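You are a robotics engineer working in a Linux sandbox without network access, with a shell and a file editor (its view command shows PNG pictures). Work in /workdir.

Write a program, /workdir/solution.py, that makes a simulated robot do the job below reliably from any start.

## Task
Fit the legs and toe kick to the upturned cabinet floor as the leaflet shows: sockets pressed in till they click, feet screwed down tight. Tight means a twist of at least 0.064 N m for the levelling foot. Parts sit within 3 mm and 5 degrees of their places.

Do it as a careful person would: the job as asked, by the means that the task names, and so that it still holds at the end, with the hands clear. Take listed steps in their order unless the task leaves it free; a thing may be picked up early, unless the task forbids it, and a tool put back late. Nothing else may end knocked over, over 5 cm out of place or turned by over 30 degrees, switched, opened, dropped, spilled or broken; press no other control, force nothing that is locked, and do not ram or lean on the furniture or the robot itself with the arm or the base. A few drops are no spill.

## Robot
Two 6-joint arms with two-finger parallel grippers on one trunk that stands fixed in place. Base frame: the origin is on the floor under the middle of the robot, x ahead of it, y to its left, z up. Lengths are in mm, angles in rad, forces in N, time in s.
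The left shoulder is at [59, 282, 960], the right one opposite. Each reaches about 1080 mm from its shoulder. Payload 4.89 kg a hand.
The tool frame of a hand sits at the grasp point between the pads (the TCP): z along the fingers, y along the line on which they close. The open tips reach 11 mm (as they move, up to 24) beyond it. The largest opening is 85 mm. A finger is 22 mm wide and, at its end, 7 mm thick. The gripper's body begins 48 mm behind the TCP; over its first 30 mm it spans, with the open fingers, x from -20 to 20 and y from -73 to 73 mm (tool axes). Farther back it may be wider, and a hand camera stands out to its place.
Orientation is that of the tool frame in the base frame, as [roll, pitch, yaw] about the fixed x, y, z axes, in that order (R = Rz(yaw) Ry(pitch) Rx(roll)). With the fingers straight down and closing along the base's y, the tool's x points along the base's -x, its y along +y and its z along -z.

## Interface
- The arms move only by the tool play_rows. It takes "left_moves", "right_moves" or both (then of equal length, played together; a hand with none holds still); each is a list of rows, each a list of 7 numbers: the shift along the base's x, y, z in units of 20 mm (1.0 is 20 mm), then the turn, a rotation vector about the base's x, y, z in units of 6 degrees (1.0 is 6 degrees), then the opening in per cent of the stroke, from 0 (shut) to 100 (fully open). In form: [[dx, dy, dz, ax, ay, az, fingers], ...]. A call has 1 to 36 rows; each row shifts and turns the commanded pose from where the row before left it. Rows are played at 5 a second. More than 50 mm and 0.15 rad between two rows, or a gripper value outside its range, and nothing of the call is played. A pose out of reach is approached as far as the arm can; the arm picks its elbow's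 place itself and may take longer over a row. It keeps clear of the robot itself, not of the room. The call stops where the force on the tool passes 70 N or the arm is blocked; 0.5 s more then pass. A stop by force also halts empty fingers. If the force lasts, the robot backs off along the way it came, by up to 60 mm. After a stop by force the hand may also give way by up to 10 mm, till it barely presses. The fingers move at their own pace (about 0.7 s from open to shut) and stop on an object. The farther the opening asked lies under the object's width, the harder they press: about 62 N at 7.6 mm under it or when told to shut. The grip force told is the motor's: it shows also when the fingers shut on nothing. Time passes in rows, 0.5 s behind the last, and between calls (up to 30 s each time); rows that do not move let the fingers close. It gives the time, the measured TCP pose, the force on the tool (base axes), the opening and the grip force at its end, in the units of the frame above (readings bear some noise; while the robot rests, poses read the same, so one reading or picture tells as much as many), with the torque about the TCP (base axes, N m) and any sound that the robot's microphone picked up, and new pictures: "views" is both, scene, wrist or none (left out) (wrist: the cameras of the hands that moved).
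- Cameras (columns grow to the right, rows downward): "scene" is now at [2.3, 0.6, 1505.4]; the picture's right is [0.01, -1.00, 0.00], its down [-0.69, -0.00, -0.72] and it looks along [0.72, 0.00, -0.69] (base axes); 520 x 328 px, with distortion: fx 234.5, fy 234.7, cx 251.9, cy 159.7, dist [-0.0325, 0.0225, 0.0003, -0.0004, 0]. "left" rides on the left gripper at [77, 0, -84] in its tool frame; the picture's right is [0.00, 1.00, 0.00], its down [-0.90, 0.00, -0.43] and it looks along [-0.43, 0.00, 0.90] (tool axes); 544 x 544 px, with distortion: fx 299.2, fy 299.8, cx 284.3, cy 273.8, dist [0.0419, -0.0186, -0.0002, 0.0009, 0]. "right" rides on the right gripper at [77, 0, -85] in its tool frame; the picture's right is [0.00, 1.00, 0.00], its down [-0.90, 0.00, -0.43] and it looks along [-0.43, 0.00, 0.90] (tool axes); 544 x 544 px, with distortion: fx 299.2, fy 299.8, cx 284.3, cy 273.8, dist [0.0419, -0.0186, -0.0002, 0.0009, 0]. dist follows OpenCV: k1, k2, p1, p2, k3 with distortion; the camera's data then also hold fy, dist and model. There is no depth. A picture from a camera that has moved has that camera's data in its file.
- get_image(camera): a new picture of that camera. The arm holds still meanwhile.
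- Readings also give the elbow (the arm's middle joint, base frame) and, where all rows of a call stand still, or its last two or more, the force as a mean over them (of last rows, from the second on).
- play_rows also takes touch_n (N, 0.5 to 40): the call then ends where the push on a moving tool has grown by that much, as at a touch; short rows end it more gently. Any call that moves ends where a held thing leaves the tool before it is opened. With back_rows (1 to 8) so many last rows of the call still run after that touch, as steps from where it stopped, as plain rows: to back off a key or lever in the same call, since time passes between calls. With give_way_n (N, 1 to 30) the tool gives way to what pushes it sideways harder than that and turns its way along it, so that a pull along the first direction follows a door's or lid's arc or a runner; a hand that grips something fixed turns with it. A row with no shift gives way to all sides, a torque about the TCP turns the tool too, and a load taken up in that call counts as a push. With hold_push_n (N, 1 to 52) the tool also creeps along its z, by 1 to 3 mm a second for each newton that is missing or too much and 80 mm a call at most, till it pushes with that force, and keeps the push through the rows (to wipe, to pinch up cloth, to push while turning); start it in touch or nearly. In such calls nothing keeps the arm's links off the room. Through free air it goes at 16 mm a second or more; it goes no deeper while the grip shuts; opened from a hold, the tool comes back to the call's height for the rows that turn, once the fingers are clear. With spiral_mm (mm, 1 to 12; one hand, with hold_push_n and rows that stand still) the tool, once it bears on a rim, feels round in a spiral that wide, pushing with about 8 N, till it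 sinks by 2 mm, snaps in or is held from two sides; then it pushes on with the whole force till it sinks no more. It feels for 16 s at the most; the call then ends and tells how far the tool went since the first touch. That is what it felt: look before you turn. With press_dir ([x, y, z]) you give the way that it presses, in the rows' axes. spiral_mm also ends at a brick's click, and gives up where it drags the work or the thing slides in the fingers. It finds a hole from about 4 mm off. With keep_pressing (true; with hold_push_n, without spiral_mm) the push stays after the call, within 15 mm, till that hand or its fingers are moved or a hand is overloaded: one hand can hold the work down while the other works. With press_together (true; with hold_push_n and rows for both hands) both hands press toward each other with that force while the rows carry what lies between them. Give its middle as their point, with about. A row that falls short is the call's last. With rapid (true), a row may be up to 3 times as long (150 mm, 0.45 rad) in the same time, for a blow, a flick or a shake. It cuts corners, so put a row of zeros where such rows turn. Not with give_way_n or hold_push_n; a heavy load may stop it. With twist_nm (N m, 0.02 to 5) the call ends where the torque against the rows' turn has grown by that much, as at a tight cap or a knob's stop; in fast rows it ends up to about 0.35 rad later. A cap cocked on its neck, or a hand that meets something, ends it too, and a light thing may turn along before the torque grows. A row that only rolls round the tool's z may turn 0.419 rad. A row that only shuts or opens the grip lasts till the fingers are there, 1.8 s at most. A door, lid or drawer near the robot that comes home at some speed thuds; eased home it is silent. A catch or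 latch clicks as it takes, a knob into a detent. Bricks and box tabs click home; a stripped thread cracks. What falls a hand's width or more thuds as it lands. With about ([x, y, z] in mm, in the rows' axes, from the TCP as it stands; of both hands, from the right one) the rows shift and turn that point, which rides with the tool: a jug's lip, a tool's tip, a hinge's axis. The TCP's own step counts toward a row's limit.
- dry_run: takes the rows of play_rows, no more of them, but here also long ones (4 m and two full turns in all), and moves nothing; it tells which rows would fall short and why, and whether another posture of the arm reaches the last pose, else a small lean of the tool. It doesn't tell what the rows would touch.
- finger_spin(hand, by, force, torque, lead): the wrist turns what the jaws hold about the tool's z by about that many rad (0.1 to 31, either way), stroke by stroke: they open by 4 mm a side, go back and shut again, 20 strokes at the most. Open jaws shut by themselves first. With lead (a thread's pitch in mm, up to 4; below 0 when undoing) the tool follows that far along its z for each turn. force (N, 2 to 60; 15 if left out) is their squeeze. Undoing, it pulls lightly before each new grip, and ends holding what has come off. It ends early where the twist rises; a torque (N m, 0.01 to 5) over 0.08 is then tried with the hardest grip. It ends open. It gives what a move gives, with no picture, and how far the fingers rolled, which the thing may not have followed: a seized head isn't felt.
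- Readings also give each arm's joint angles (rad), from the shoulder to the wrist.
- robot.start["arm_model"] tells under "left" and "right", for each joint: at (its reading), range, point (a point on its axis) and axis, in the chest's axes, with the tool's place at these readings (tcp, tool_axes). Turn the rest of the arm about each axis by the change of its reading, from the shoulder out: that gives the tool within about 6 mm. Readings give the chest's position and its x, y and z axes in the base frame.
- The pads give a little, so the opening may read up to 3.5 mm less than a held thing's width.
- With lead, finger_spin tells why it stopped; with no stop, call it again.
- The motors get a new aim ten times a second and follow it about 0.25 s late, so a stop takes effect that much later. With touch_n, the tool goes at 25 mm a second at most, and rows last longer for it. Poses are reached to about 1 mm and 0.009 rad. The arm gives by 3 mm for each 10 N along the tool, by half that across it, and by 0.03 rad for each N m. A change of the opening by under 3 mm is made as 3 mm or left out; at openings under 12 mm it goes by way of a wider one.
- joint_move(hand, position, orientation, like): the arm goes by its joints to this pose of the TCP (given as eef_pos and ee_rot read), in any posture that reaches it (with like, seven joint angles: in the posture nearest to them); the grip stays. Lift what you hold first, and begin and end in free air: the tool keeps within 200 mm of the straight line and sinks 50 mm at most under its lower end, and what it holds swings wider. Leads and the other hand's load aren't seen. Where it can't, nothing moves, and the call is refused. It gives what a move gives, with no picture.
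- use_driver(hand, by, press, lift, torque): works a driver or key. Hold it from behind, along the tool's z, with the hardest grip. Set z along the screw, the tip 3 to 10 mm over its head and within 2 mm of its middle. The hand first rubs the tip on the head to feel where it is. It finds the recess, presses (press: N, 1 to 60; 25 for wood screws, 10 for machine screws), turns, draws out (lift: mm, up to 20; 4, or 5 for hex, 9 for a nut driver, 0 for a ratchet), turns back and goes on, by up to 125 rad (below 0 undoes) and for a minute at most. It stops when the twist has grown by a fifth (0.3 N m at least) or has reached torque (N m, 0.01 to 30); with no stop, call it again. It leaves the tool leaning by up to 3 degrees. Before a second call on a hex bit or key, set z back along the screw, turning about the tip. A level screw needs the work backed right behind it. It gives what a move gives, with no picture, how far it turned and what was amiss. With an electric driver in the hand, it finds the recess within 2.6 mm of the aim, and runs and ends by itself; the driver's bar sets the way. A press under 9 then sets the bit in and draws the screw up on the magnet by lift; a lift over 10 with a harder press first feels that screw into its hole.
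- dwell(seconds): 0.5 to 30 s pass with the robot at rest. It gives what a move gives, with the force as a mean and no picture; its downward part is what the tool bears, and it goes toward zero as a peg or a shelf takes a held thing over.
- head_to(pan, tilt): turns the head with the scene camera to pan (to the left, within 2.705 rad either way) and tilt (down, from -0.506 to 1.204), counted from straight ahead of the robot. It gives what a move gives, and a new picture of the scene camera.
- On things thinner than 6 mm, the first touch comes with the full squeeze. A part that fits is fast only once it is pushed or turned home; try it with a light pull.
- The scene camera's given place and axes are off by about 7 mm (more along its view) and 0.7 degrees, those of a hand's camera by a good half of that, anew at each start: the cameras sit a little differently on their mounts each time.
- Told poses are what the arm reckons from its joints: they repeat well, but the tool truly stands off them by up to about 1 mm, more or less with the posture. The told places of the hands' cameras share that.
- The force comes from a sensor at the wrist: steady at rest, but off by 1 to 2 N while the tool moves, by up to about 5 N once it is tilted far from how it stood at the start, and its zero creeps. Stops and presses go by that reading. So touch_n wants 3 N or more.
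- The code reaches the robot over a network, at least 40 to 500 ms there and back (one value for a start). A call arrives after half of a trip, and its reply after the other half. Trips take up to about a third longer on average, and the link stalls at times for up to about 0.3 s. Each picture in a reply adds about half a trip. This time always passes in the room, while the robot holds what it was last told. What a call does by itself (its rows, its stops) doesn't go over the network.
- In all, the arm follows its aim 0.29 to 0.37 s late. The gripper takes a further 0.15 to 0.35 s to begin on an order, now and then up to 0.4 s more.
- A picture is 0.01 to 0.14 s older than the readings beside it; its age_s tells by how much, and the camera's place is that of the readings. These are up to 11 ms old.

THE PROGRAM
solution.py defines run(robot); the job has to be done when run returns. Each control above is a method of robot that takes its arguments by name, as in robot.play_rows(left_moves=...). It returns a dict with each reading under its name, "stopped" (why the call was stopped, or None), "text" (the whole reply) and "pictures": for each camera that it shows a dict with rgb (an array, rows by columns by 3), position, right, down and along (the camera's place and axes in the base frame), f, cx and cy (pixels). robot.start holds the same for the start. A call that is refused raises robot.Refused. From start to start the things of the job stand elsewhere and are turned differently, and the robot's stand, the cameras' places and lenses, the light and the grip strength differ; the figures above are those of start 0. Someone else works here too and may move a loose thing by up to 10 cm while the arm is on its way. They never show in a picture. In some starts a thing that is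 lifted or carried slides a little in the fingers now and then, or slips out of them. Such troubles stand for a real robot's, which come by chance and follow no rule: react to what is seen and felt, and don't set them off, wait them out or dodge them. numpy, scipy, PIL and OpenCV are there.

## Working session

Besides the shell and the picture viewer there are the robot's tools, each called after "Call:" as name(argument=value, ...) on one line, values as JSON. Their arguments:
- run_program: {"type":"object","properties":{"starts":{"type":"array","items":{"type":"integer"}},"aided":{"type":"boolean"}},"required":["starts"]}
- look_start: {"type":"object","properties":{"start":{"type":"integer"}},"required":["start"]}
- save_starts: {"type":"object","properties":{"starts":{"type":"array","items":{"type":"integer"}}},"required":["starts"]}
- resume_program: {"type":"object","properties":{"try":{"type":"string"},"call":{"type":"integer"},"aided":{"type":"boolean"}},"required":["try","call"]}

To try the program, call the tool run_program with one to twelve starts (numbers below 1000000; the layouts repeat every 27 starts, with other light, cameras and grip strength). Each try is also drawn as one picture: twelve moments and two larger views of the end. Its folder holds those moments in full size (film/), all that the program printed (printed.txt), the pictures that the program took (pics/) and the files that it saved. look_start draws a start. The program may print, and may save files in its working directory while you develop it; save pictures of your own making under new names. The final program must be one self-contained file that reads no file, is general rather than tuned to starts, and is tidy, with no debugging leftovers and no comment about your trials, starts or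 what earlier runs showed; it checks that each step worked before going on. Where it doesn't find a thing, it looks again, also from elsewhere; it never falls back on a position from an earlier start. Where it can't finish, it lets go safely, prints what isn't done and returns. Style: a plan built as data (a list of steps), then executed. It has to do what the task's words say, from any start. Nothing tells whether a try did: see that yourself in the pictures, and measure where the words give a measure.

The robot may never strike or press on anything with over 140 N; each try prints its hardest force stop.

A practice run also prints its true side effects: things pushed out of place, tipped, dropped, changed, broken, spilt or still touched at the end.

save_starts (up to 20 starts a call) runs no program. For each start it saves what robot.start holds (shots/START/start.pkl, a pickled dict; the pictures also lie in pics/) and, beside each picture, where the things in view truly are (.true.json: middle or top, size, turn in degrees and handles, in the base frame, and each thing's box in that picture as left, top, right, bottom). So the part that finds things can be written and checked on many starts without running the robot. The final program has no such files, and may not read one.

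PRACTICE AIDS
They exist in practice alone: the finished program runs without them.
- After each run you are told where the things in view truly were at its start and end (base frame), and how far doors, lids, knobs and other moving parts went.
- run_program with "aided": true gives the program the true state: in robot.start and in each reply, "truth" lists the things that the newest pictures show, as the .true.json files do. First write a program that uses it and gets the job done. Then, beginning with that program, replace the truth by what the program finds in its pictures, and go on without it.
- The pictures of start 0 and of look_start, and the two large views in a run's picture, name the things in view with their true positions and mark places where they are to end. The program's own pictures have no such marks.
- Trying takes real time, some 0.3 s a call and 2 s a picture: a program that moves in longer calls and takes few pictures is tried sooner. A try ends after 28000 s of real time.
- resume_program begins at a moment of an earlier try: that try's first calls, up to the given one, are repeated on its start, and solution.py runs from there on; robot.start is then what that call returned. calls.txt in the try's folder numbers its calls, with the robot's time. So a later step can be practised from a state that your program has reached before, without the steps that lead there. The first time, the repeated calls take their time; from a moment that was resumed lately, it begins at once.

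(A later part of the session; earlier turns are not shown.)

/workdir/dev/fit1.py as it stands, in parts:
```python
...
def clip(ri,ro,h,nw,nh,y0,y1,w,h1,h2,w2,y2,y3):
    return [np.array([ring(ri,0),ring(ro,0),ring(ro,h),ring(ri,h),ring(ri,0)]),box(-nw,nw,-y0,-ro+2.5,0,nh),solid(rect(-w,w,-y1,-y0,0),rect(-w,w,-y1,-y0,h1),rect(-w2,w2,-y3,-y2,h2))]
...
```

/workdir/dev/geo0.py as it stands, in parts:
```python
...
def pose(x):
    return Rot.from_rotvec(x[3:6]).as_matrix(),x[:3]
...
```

Call:
resume_program(try="runs/007_start0", call=125, aided=true)

```text
start 0: the program ran to its end; ended at 496 s after 89 calls; force stops 0; side effects: none; picture: runs/009_start0/film.png
truly, at the start (base frame, mm): toe kick board middle [825.0, 381.0, 801.0], turned 180.0 degrees; cabinet leg middle [851.0, -424.0, 793.0], turned 47.0 degrees; cabinet leg middle [880.0, -340.0, 793.0], turned -90.0 degrees; cabinet leg middle [787.0, -392.0, 793.0], turned -100.0 degrees; cabinet leg middle [993.0, -330.0, 793.0], turned 96.0 degrees; toe kick clip middle [905.0, 221.0, 766.0], turned -52.0 degrees; toe kick clip middle [923.0, 300.0, 766.0], turned -90.0 degrees; leg socket middle [710.0, 205.0, 770.0], turned -90.0 degrees; levelling foot middle [658.0, -243.0, 768.0], turned 33.0 degrees; leg socket middle [710.0, 300.0, 770.0], turned -90.0 degrees; levelling foot middle [668.0, -401.0, 768.0], turned -179.0 degrees; leg socket middle [800.0, 205.0, 770.0], turned -90.0 degrees; levelling foot middle [807.0, -273.0, 768.0], turned -12.0 degrees; leg socket middle [789.0, 317.0, 770.0], turned -157.0 degrees; levelling foot middle [988.0, -419.0, 768.0], turned 2.0 degrees; cabinet floor panel middle [825.0, -20.0, 759.0], turned -90.0 degrees
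truly, at the end (base frame, mm): toe kick board middle [826.0, 381.0, 801.0], turned 180.0 degrees; cabinet leg middle [851.0, -424.0, 793.0], turned 47.0 degrees; cabinet leg middle [807.0, 86.0, 821.0], turned -95.0 degrees; cabinet leg middle [802.0, -125.0, 821.0], turned -94.0 degrees; cabinet leg middle [993.0, -330.0, 793.0], turned 96.0 degrees; toe kick clip middle [795.0, -124.0, 815.0], turned -95.0 degrees; toe kick clip middle [800.0, 86.0, 815.0], turned -90.0 degrees; leg socket middle [807.0, 86.0, 778.0], turned -92.0 degrees; levelling foot middle [658.0, -243.0, 768.0], turned 33.0 degrees; leg socket middle [802.0, -125.0, 778.0], turned -91.0 degrees; levelling foot middle [807.0, 86.0, 866.0], turned 175.0 degrees; leg socket middle [800.0, 205.0, 770.0], turned -90.0 degrees; levelling foot middle [802.0, -124.0, 866.0], turned -17.0 degrees; leg socket middle [789.0, 318.0, 770.0], turned -157.0 degrees; levelling foot middle [988.0, -419.0, 768.0], turned 2.0 degrees; cabinet floor panel middle [824.0, -20.0, 759.0], turned -91.0 degrees
 886.0], -180.0, 0)]
touch t=387.9 [806.1  85.6 896.7] q6 -4.5 F [-1.   1.5  1.1] Tz -0.050 49.2 61.5 stopped in row 6 (right hand): the force on the tool changed by as muc 
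       [([806.0, 85.0, 875.0], -180.0, 0)] [([825.0, -20.0, 759.0], -90.0, 0)]
load t=389.4 [806.   85.6 896.6] q6 -4.5 F [-1.3  1.5  3.8] Tz -0.060 49.2 60.9  
turn t=391.4 [806.2  85.7 896.2] q6 45.7 F [ 0.2 -0.2  3.8] Tz 0.020 49.2 27.2  
back t=397.3 [806.   85.7 894.2] q6 -72.6 F [-1.2  1.2  0. ] Tz -0.070 49.2 24.7  
lean turn t=401.7 [805.2  85.4 893.3] q6 45.7 F [-1.8 -1.4  3. ] Tz 0.030 49.2 25.0  
back t=407.8 [806.3  85.6 892.9] q6 -72.8 F [-1.5  1.5  0.6] Tz -0.070 49.2 24.6  
lean turn t=411.4 [805.5  85.4 892.1] q6 45.8 F [-1.1 -1.5  3.3] Tz 0.010 49.2 24.7  
back t=417.5 [805.7  85.4 891.2] q6 -72.7 F [-1.5  0.7 -0.3] Tz -0.070 49.2 23.7  
lean turn t=421.1 [805.8  85.5 890.4] q6 45.8 F [-0.7 -0.3  3.9] Tz 0.000 49.2 24.5  
back t=427.6 [806.1  85.7 890.1] q6 -72.7 F [-1.1  0.4 -0.1] Tz -0.050 49.2 25.0  
lean turn t=431.2 [805.7  85.1 889. ] q6 45.8 F [-0.7 -1.6  3.3] Tz 0.020 49.2 30.0  
back t=437.6 [806.1  85.4 888.7] q6 -72.7 F [-1.2  1.2 -0.9] Tz -0.040 49.2 30.0  
lean turn t=441.3 [805.6  85.2 887.9] q6 45.9 F [-1.3 -0.4  4.1] Tz -0.020 49.2 30.4  
back t=447.3 [805.3  85.7 886.4] q6 -72.9 F [-1.3  1.2  0.3] Tz -0.050 49.2 24.4  
lean turn t=450.9 [805.8  85.2 885.7] q6 45.7 F [ 0.2 -0.6  0.3] Tz 0.000 49.2 24.2  
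back t=456.5 [806.   85.5 885.6] q6 -72.7 F [-1.1  1.2 -0.2] Tz -0.040 49.6 30.1  
lean turn t=460.1 [805.8  84.9 884.7] q6 45.9 F [-0.5 -1.3  3.1] Tz 0.020 49.6 30.0  
back t=465.4 [805.7  85.7 884.7] q6 -72.9 F [-1.2  1.2  2.6] Tz -0.050 49.2 30.4  
lean turn t=469.1 [805.7  85.5 883.8] q6 46.0 F [-0.7 -0.1  3.8] Tz 0.010 49.2 30.0  
back t=475.3 [805.6  85.6 882.6] q6 -72.6 F [-1.9  0.7  0.6] Tz -0.050 49.2 24.4  
lean turn t=479.0 [805.7  85.5 881.9] q6 45.8 F [-0.5 -0.9  1.9] Tz 0.070 49.2 24.1  
back t=484.6 [805.4  85.6 881.6] q6 -72.8 F [-0.6  0.7  0.5] Tz -0.020 49.6 30.0  
lean turn t=486.3 [806.1  85.9 881.6] q6 -41.1 F [0.7 0.2 0.2] Tz 0.070 49.6 30.7 stopped in row 6 (right hand): the torque grew by the amount asked; th 
       [([807.0, 86.0, 866.0], 173.0, 0)] [([824.0, -20.0, 759.0], -91.0, 0)]
[([824.0, -20.0, 759.0], -91.0, 0)] [([795.0, -124.0, 815.0], -95.0, 0), ([800.0, 86.0, 815.0], -90.0, 0)] [([658.0, -243.0, 768.0], 33.0, 0), ([807.0, 86.0, 866.0], 175.0, 0), ([802.0, -124.0, 866.0], -17.0, 0), ([988.0, -419.0, 768.0], 2.0, 0)]
```

```bash
cd /workdir; cut -c1-220 runs/009*/printed.txt
```

```text
start t=281.8 [ 804.8 -124.7  895.2] q6 12.0 F [-1.8  0.1  6.1] Tz 0.010 48.8 60.7  
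turn 2.80 t=284.4 [ 805.2 -125.   893.8] q6 172.1 F [-1.3  0.9  5.4] Tz 0.010 48.8 27.6  
       [([806.0, -125.0, 874.0], -173.0, 0)] [([825.0, -20.0, 759.0], -90.0, 0)]
back t=291.1 [ 804.9 -124.4  891.1] q6 -148.5 F [-0.1  0.7  0.5] Tz 0.010 49.6 29.6  
turn 8.40 t=294.7 [ 804.9 -124.3  888.6] q6 172.0 F [-1.9  1.4  0.1] Tz 0.020 49.6 29.8  
       [([805.0, -125.0, 871.0], -133.0, 0)] [([825.0, -20.0, 759.0], -90.0, 0)]
back t=301.0 [ 804.9 -124.6  888.9] q6 -148.4 F [-0.2  0.6  0.3] Tz 0.000 49.6 30.3  
turn 14.00 t=304.6 [ 804.9 -124.5  886.2] q6 172.3 F [-1.   0.8  2.4] Tz 0.020 49.6 30.3  
       [([805.0, -125.0, 868.0], -94.0, 0)] [([825.0, -20.0, 759.0], -90.0, 0)]
back t=310.8 [ 804.8 -124.6  886. ] q6 -148.6 F [-0.5  1.2 -0.2] Tz 0.000 49.2 24.1  
turn 17.60 t=313.4 [ 804.2 -124.8  884.2] q6 57.8 F [-1.8 -1.3  3.4] Tz 0.010 49.2 23.8  
       [([805.0, -125.0, 867.0], 60.0, 0)] [([825.0, -20.0, 759.0], -90.0, 0)]
step 17.67 t=315.2 [ 804.5 -124.8  884.2] q6 61.7 F [-3.1  0.1  1.4] Tz 0.030 49.2 24.5  
step 17.74 t=316.8 [ 804.5 -125.   884.2] q6 65.7 F [-3.3  0.3  1.2] Tz 0.010 49.2 24.1  
step 17.81 t=318.4 [ 804.5 -124.9  884.1] q6 70.0 F [-2.4  0.1  1.1] Tz 0.030 49.2 24.4  
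step 17.88 t=320.0 [ 804.5 -124.8  884.1] q6 73.9 F [-3.2 -0.4  1.7] Tz 0.020 49.2 24.4  
step 17.95 t=321.6 [ 804.5 -124.9  884. ] q6 78.0 F [-3.1  0.   1.4] Tz 0.020 49.2 24.1  
step 18.02 t=323.1 [ 804.6 -124.9  884. ] q6 81.8 F [-3.   0.3  1.1] Tz 0.020 49.2 24.6  
step 18.09 t=324.8 [ 804.6 -124.8  884. ] q6 85.8 F [-2.8  0.5  1. ] Tz 0.020 49.2 24.4  
step 18.16 t=326.3 [ 804.7 -124.7  883.9] q6 89.9 F [-3.3  0.4  1.2] Tz 0.020 49.2 24.0  
step 18.23 t=327.9 [ 804.7 -124.5  883.9] q6 94.0 F [-3.6  0.   1.1] Tz 0.030 49.2 24.3  
step 18.30 t=329.5 [ 804.8 -124.4  884. ] q6 97.9 F [-3.2  0.1  0.1] Tz 0.010 49.2 24.7  
step 18.37 t=331.1 [ 804.7 -124.3  884. ] q6 101.9 F [-2.6  0.3  0.3] Tz 0.020 49.2 24.2  
step 18.44 t=332.7 [ 804.7 -124.2  883.9] q6 105.8 F [-1.8  0.6 -0.4] Tz 0.000 49.2 24.5  
step 18.51 t=334.3 [ 804.4 -124.2  883.9] q6 110.0 F [-2.4  0.   0.1] Tz 0.020 49.2 24.2  
step 18.58 t=335.9 [ 804.9 -124.1  883.9] q6 113.7 F [-2.9  0.9  0.7] Tz 0.060 49.2 23.3  
step 18.65 t=337.5 [ 804.8 -124.4  883.9] q6 117.8 F [-3.8  1.7 -0.5] Tz 0.060 49.2 23.8  
step 18.72 t=339.1 [ 805.1 -124.2  883.9] q6 121.7 F [-1.9  0.9  0.1] Tz 0.080 49.2 23.7  
step 18.79 t=340.7 [ 804.7 -124.1  883.8] q6 125.6 F [-1.7  0.7  0.5] Tz 0.100 49.2 24.0  
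step 18.86 t=342.3 [ 805.  -124.1  883.8] q6 129.5 F [-1.4  0.8  0.6] Tz 0.110 49.2 24.1  
step 18.93 t=343.9 [ 805.  -124.1  883.8] q6 133.5 F [-0.4  0.4 -0.2] Tz 0.120 49.2 23.7  
step 19.00 t=345.5 [ 804.9 -124.2  883.8] q6 137.4 F [-0.7  0.4 -0.2] Tz 0.280 49.2 23.8  
step 19.07 t=347.1 [ 804.8 -124.2  883.9] q6 140.7 F [-0.7 -0.4  0.6] Tz 0.720 49.2 24.6  
       [([805.0, -125.0, 866.0], -23.0, 0)] [([825.0, -20.0, 759.0], -90.0, 0)]
open t=348.7 [ 804.8 -124.2  884. ] q6 141.7 F [0.  0.3 0.2] Tz -0.010 64.8 0.1  
shut t=350.3 [ 804.8 -124.2  884.2] q6 141.7 F [-0.1  0.1  0.6] Tz 0.000 49.2 25.5  
again t=352.0 [ 804.8 -124.2  884.2] q6 143.2 F [-0.2  0.2  0.7] Tz 0.000 49.2 25.1  
again t=353.6 [ 804.9 -124.2  884.2] q6 144.2 F [0.1 0.4 0.2] Tz 0.010 49.2 25.3  
again t=355.2 [ 804.9 -124.2  884.2] q6 145.2 F [0.4 0.2 0.4] Tz 0.000 49.2 24.9  
again t=356.8 [ 804.8 -124.2  884.2] q6 146.4 F [ 0.2  0.4 -0.1] Tz 0.020 49.2 25.1  
       [([805.0, -125.0, 866.0], -16.0, 0)] [([825.0, -20.0, 759.0], -90.0, 0)]
grip t=376.4 p [ 668.2 -401.4  790.5] rv [  4.9 -19.6  29.7] F [-1.5  0.7  1. ] T [-0.13 -0.18 -0.04] w 49.2 60.8 None {}
[([806.0, 86.0, 886.0], -180.0, 0)]
touch t=387.9 [806.1  85.6 896.7] q6 -4.5 F [-1.   1.5  1.1] Tz -0.050 49.2 61.5 stopped in row 6 (right hand): the force on the tool changed by as muc 
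       [([806.0, 85.0, 875.0], -180.0, 0)] [([825.0, -20.0, 759.0], -90.0, 0)]
load t=389.4 [806.   85.6 896.6] q6 -4.5 F [-1.3  1.5  3.8] Tz -0.060 49.2 60.9  
turn t=391.4 [806.2  85.7 896.2] q6 45.7 F [ 0.2 -0.2  3.8] Tz 0.020 49.2 27.2  
back t=397.3 [806.   85.7 894.2] q6 -72.6 F [-1.2  1.2  0. ] Tz -0.070 49.2 24.7  
lean turn t=401.7 [805.2  85.4 893.3] q6 45.7 F [-1.8 -1.4  3. ] Tz 0.030 49.2 25.0  
back t=407.8 [806.3  85.6 892.9] q6 -72.8 F [-1.5  1.5  0.6] Tz -0.070 49.2 24.6  
lean turn t=411.4 [805.5  85.4 892.1] q6 45.8 F [-1.1 -1.5  3.3] Tz 0.010 49.2 24.7  
back t=417.5 [805.7  85.4 891.2] q6 -72.7 F [-1.5  0.7 -0.3] Tz -0.070 49.2 23.7  
lean turn t=421.1 [805.8  85.5 890.4] q6 45.8 F [-0.7 -0.3  3.9] Tz 0.000 49.2 24.5  
back t=427.6 [806.1  85.7 890.1] q6 -72.7 F [-1.1  0.4 -0.1] Tz -0.050 49.2 25.0  
lean turn t=431.2 [805.7  85.1 889. ] q6 45.8 F [-0.7 -1.6  3.3] Tz 0.020 49.2 30.0  
back t=437.6 [806.1  85.4 888.7] q6 -72.7 F [-1.2  1.2 -0.9] Tz -0.040 49.2 30.0  
lean turn t=441.3 [805.6  85.2 887.9] q6 45.9 F [-1.3 -0.4  4.1] Tz -0.020 49.2 30.4  
back t=447.3 [805.3  85.7 886.4] q6 -72.9 F [-1.3  1.2  0.3] Tz -0.050 49.2 24.4  
lean turn t=450.9 [805.8  85.2 885.7] q6 45.7 F [ 0.2 -0.6  0.3] Tz 0.000 49.2 24.2  
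back t=456.5 [806.   85.5 885.6] q6 -72.7 F [-1.1  1.2 -0.2] Tz -0.040 49.6 30.1  
lean turn t=460.1 [805.8  84.9 884.7] q6 45.9 F [-0.5 -1.3  3.1] Tz 0.020 49.6 30.0  
back t=465.4 [805.7  85.7 884.7] q6 -72.9 F [-1.2  1.2  2.6] Tz -0.050 49.2 30.4  
lean turn t=469.1 [805.7  85.5 883.8] q6 46.0 F [-0.7 -0.1  3.8] Tz 0.010 49.2 30.0  
back t=475.3 [805.6  85.6 882.6] q6 -72.6 F [-1.9  0.7  0.6] Tz -0.050 49.2 24.4  
lean turn t=479.0 [805.7  85.5 881.9] q6 45.8 F [-0.5 -0.9  1.9] Tz 0.070 49.2 24.1  
back t=484.6 [805.4  85.6 881.6] q6 -72.8 F [-0.6  0.7  0.5] Tz -0.020 49.6 30.0  
lean turn t=486.3 [806.1  85.9 881.6] q6 -41.1 F [0.7 0.2 0.2] Tz 0.070 49.6 30.7 stopped in row 6 (right hand): the torque grew by the amount asked; th 
       [([807.0, 86.0, 866.0], 173.0, 0)] [([824.0, -20.0, 759.0], -91.0, 0)]
[([824.0, -20.0, 759.0], -91.0, 0)] [([795.0, -124.0, 815.0], -95.0, 0), ([800.0, 86.0, 815.0], -90.0, 0)] [([658.0, -243.0, 768.0], 33.0, 0), ([807.0, 86.0, 866.0], 175.0, 0), ([802.0, -124.0, 866.0], -17.0, 0), ([988.0
```

```bash
cd /workdir
cat > dev/m1.py <<'E'
import pickle,cv2,numpy as np,sys
ims=[]
for s,n in [(5,'leftsur3'),(13,'leftsur1'),(17,'leftsur2'),(6,'rightsur2'),(13,'rightsur3'),(14,'leftsur0')]:
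    S=pickle.load(open(f'/workdir/runs/008_start{s}/shots.pkl','rb')); im=S[n]['rgb']
    f=cv2.GaussianBlur(im.astype(np.float32),(0,0),1.0)+8
    c=np.log(f[...,0]/f[...,2])
    ims.append(np.vstack([im[::-1,::-1,::-1][100:],cv2.applyColorMap(np.clip((c+0.1)*280,0,255).astype(np.uint8),cv2.COLORMAP_TURBO)[::-1,::-1][100:]]))
cv2.imwrite('/workdir/v.png',cv2.resize(np.vstack([np.hstack(ims[:3]),np.hstack(ims[3:])]),None,fx=0.85,fy=0.85,interpolation=cv2.INTER_AREA))
E
python3 dev/m1.py
```

```text
(no output)
```

View /workdir/v.png

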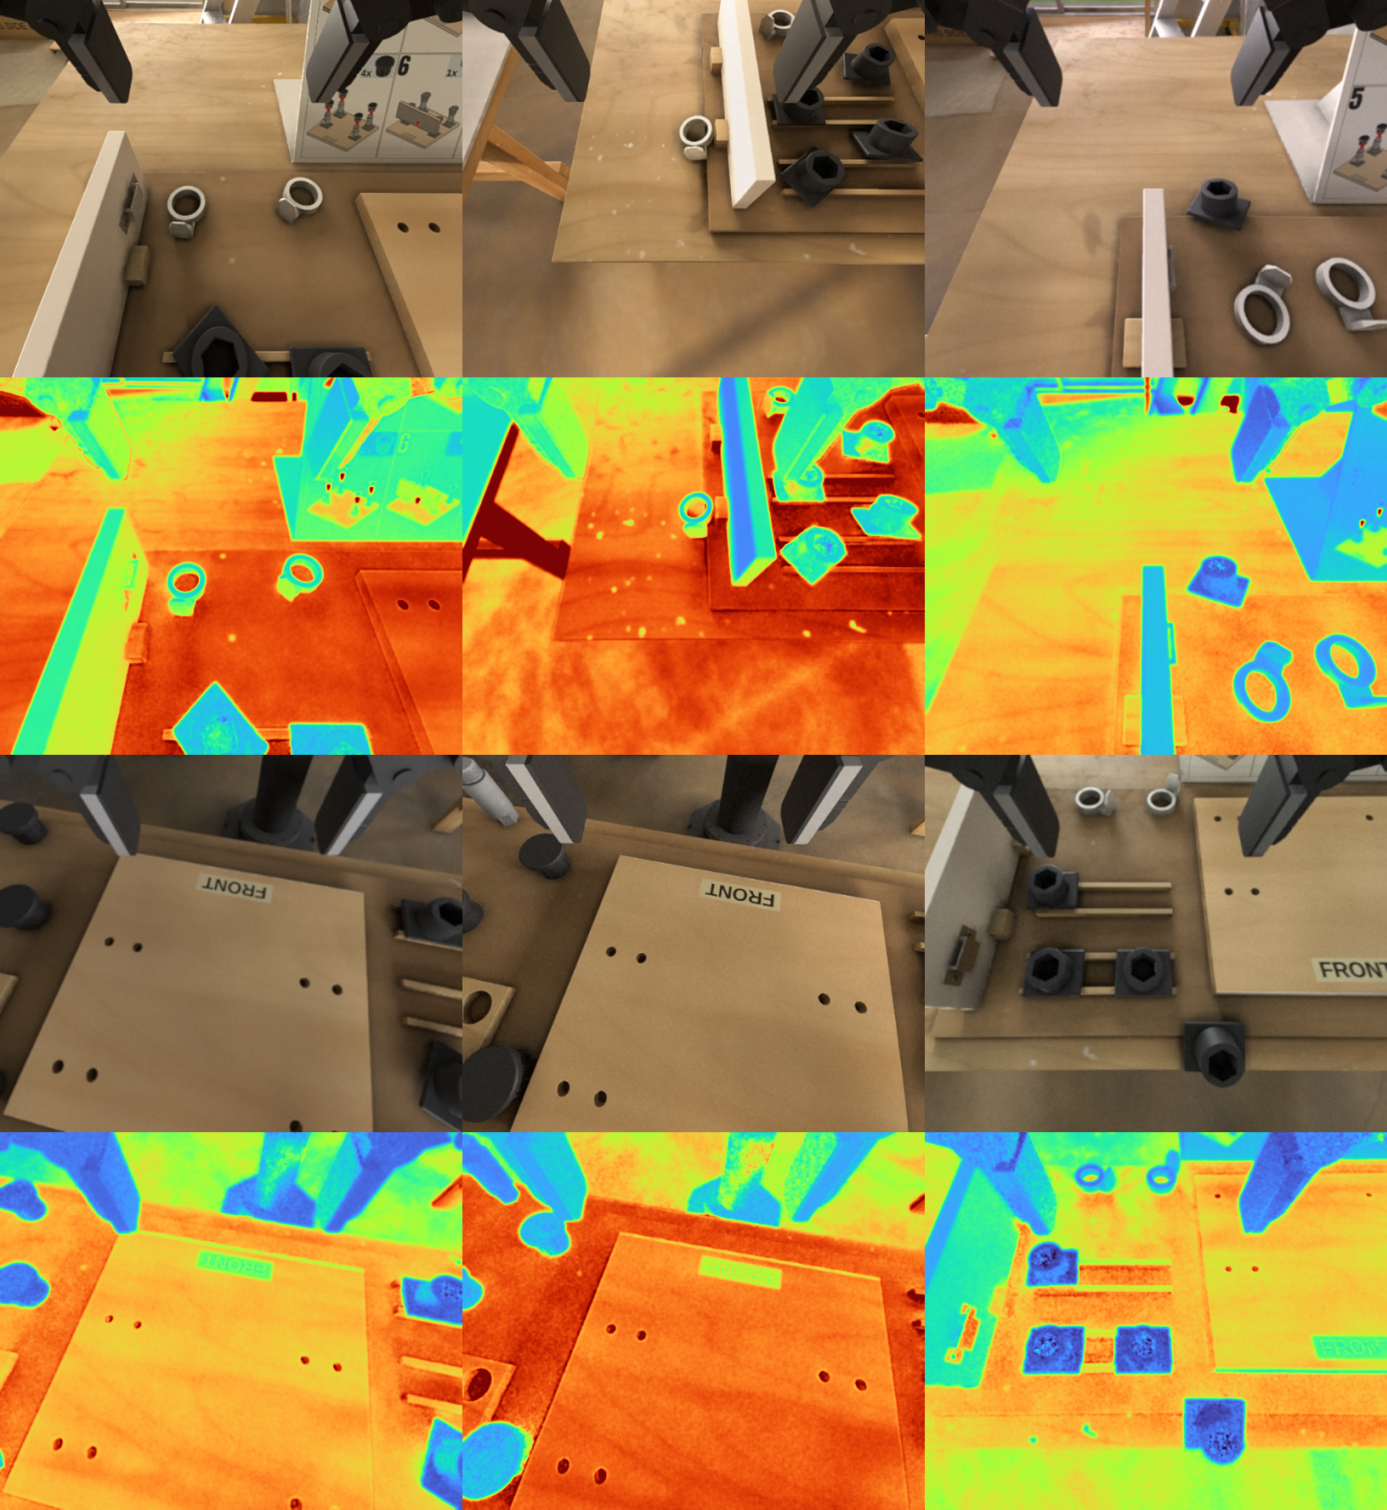

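```bash
cd /workdir && ls && ls dev runs && cat dev/base.py
```

```text
dev
dump.py
m_scene.png
pics
runs
shots
solution.py
start0
v.png
v1.png
v2.png
dev:
base.py
cal1.py
crop.py
e1.py
e2.py
e3.py
e4.py
e5.py
e6.py
fit1.py
fit2.py
geo0.py
m1.py
show.py
t_ik.py

runs:
003_start2
004_start0
005_start0
006_start0
007_start0
008_start1
008_start11
008_start13
008_start14
008_start17
008_start19
008_start2
008_start20
008_start22
008_start4
008_start5
008_start6
009_start0
import math, pickle
import numpy as np
import cv2
from scipy.spatial.transform import Rotation as Rot

DOWN = np.diag([-1.0, 1.0, -1.0])
def rz(a): return Rot.from_rotvec([0, 0, a]).as_matrix()
def ry(a): return Rot.from_rotvec([0, a, 0]).as_matrix()
def rx(a): return Rot.from_rotvec([a, 0, 0]).as_matrix()
rad = math.radians

class Arm:
    def __init__(self, robot, side):
        self.robot, self.side = robot, side
        self.take(robot.start)
        self.grip = 100.0
    def take(self, r):
        self.r = r
        s = self.side
        self.p = np.array(r[s + '_eef_pos'], float)
        self.R = Rot.from_euler('xyz', r[s + '_ee_rot']).as_matrix()
        self.f = np.array(r[s + '_force'], float)
        self.t = np.array(r[s + '_torque'], float)
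        self.w = r[s + '_grip_width']
        return r
    def rows(self, p=None, R=None, grip=None, step=40.0, turn=0.14, hold=0):
        d = np.zeros(3) if p is None else np.array(p, float) - self.p
        w = np.zeros(3) if R is None else Rot.from_matrix(R @ self.R.T).as_rotvec()
        if grip is not None: self.grip = float(grip)
        n = max(1, math.ceil(np.linalg.norm(d) / step), math.ceil(np.linalg.norm(w) / turn))
        row = [*(d / n / 20), *(w / n / rad(6)), self.grip]
        return [[float(v) for v in row]] * n + [[0, 0, 0, 0, 0, 0, self.grip]] * hold
    def play(self, rows, **kw):
        for i in range(0, len(rows), 36):
            r = self.take(self.robot.play_rows(**{self.side + '_moves': rows[i:i + 36]}, **kw))
            if r['stopped']: break
        return r
    def go(self, p=None, R=None, grip=None, step=40.0, turn=0.14, hold=0, **kw):
        return self.play(self.rows(p, R, grip, step, turn, hold), **kw)
    def say(self, tag=''):
        r = self.r
        print(tag, 't=%.1f' % r['clock'], 'p', self.p.round(1), 'rv', np.degrees(Rot.from_matrix(self.R @ DOWN.T).as_rotvec()).round(1), 'F', self.f.round(1), 'T', self.t.round(3), 'w', self.w, r[self.side + '_grip_force'], r['stopped'], {k: v for k, v in r.items() if 'sound' in k or 'heard' in k})
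    def look(self):
        r = self.robot.get_image(camera=self.side)
        return r['pictures'][self.side]
    def cam_pose(self, target, dist, R):
        along = R @ np.array([-0.43, 0, 0.903])
        c = np.array(target, float) - dist * along
        return c - R @ np.array([77.0, 0, -84.0])

SHOTS = {}
def keep(name, pic):
    SHOTS[name] = pic
    pickle.dump(SHOTS, open('shots.pkl', 'wb'))
def shot(A, name):
    r = A.robot.get_image(camera=A.side)
    pic = dict(r['pictures'][A.side]); pic['p'] = np.array(r.get(A.side + '_eef_pos', A.p)); pic['rot'] = r.get(A.side + '_ee_rot'); pic['R'] = A.R.copy(); pic['truth'] = r.get('truth'); pic['w'] = A.w
    keep(name, pic)
    return r
def tool(yaw=0, lean=0, roll=0):
    return rz(rad(yaw)) @ ry(rad(-lean)) @ rx(rad(roll)) @ DOWN
def aim(A, target, dist, R, up=15):
    along = R @ (ry(rad(up)) @ np.array([-0.43, 0, 0.903]))
    return np.array(target, float) - dist * along - R @ np.array([77.0, 0, -84.0])
def ik(side, p, R):
    """Joint angles and spare reach (mm) of the usual posture."""
    if side == 'right':
        M = np.diag([1.0, -1, 1]); p, R = M @ p, M @ R @ M
    z = R[:, 2]
    w = p - 242.0 * z - [60, 420, 960]
    rr = math.hypot(w[0], w[1])
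    az = math.atan2(w[1], w[0]) + math.asin(min(1, 133.3 / rr))
    e, n = np.array([math.cos(az), math.sin(az), 0]), np.array([-math.sin(az), math.cos(az), 0])
    a = np.cross(z, n); s5 = np.linalg.norm(a); a = -a / s5
    a = -a if False else a
    a = np.cross(n, z) / s5 * -1
    u, v = (w - 100 * a) @ e, (w - 100 * a)[2]
    d = math.hypot(u, v)
    q3 = math.acos(np.clip((d * d - 425 ** 2 - 392 ** 2) / (2 * 425 * 392), -1, 1))
    q1 = math.atan2(u, v) - math.atan2(392 * math.sin(q3), 425 + 392 * math.cos(q3))
    q4 = q1 + q3 + math.atan2(a[2], a @ e)
    q5 = math.atan2(s5, -(z @ n))
    q6 = math.atan2(R[:, 1] @ a, -(R[:, 0] @ a)) * -1
    return np.array([-az, q1, 0, q3, q4, q5, q6]), 817 - d
def tr(r, name):
    return [(t['centre'], t['yaw'], t['tilt']) for t in r.get('truth') or [] if name in t['name']]
def extra(r):
    skip = ('clock', 'left_', 'right_', 'chest', 'head pan', 'left joints', 'right joints')
    t = [l for l in r['text'].splitlines() if not l.startswith(skip)]
    if t: print('   >>', ' | '.join(t), [k for k in r if not k.startswith(skip) and k not in ('text', 'stopped', 'truth', 'pictures')])
def look_from(A, target, dist, R, name, up=8):
    A.go(aim(A, target, dist, R, up), R, hold=1); A.say(name); return shot(A, name)
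def carry(A, p, R=None, z=930):
    A.go([A.p[0], A.p[1], max(z, A.p[2])])
    A.go([p[0], p[1], max(z, p[2])], R)
    A.go([p[0], p[1], p[2] + 15]); A.go(p, step=10, hold=2)
def pick(A, p, R, opening):
    A.grip = opening
    carry(A, p, R); A.go(grip=0, hold=5); A.say('grip')
def near(r, name, xy):
    return [t for t in tr(r, name) if np.hypot(t[0][0] - xy[0], t[0][1] - xy[1]) < 30]
def press(A, f, d=(0, 0, -1), hold=8, **kw):
    r = A.go(hold=hold, hold_push_n=f, press_dir=list(d), **kw); A.say('push%d' % f); extra(r); return r
def ease(A):
    A.go(A.p - A.f * -0.3); A.say('eased')
```

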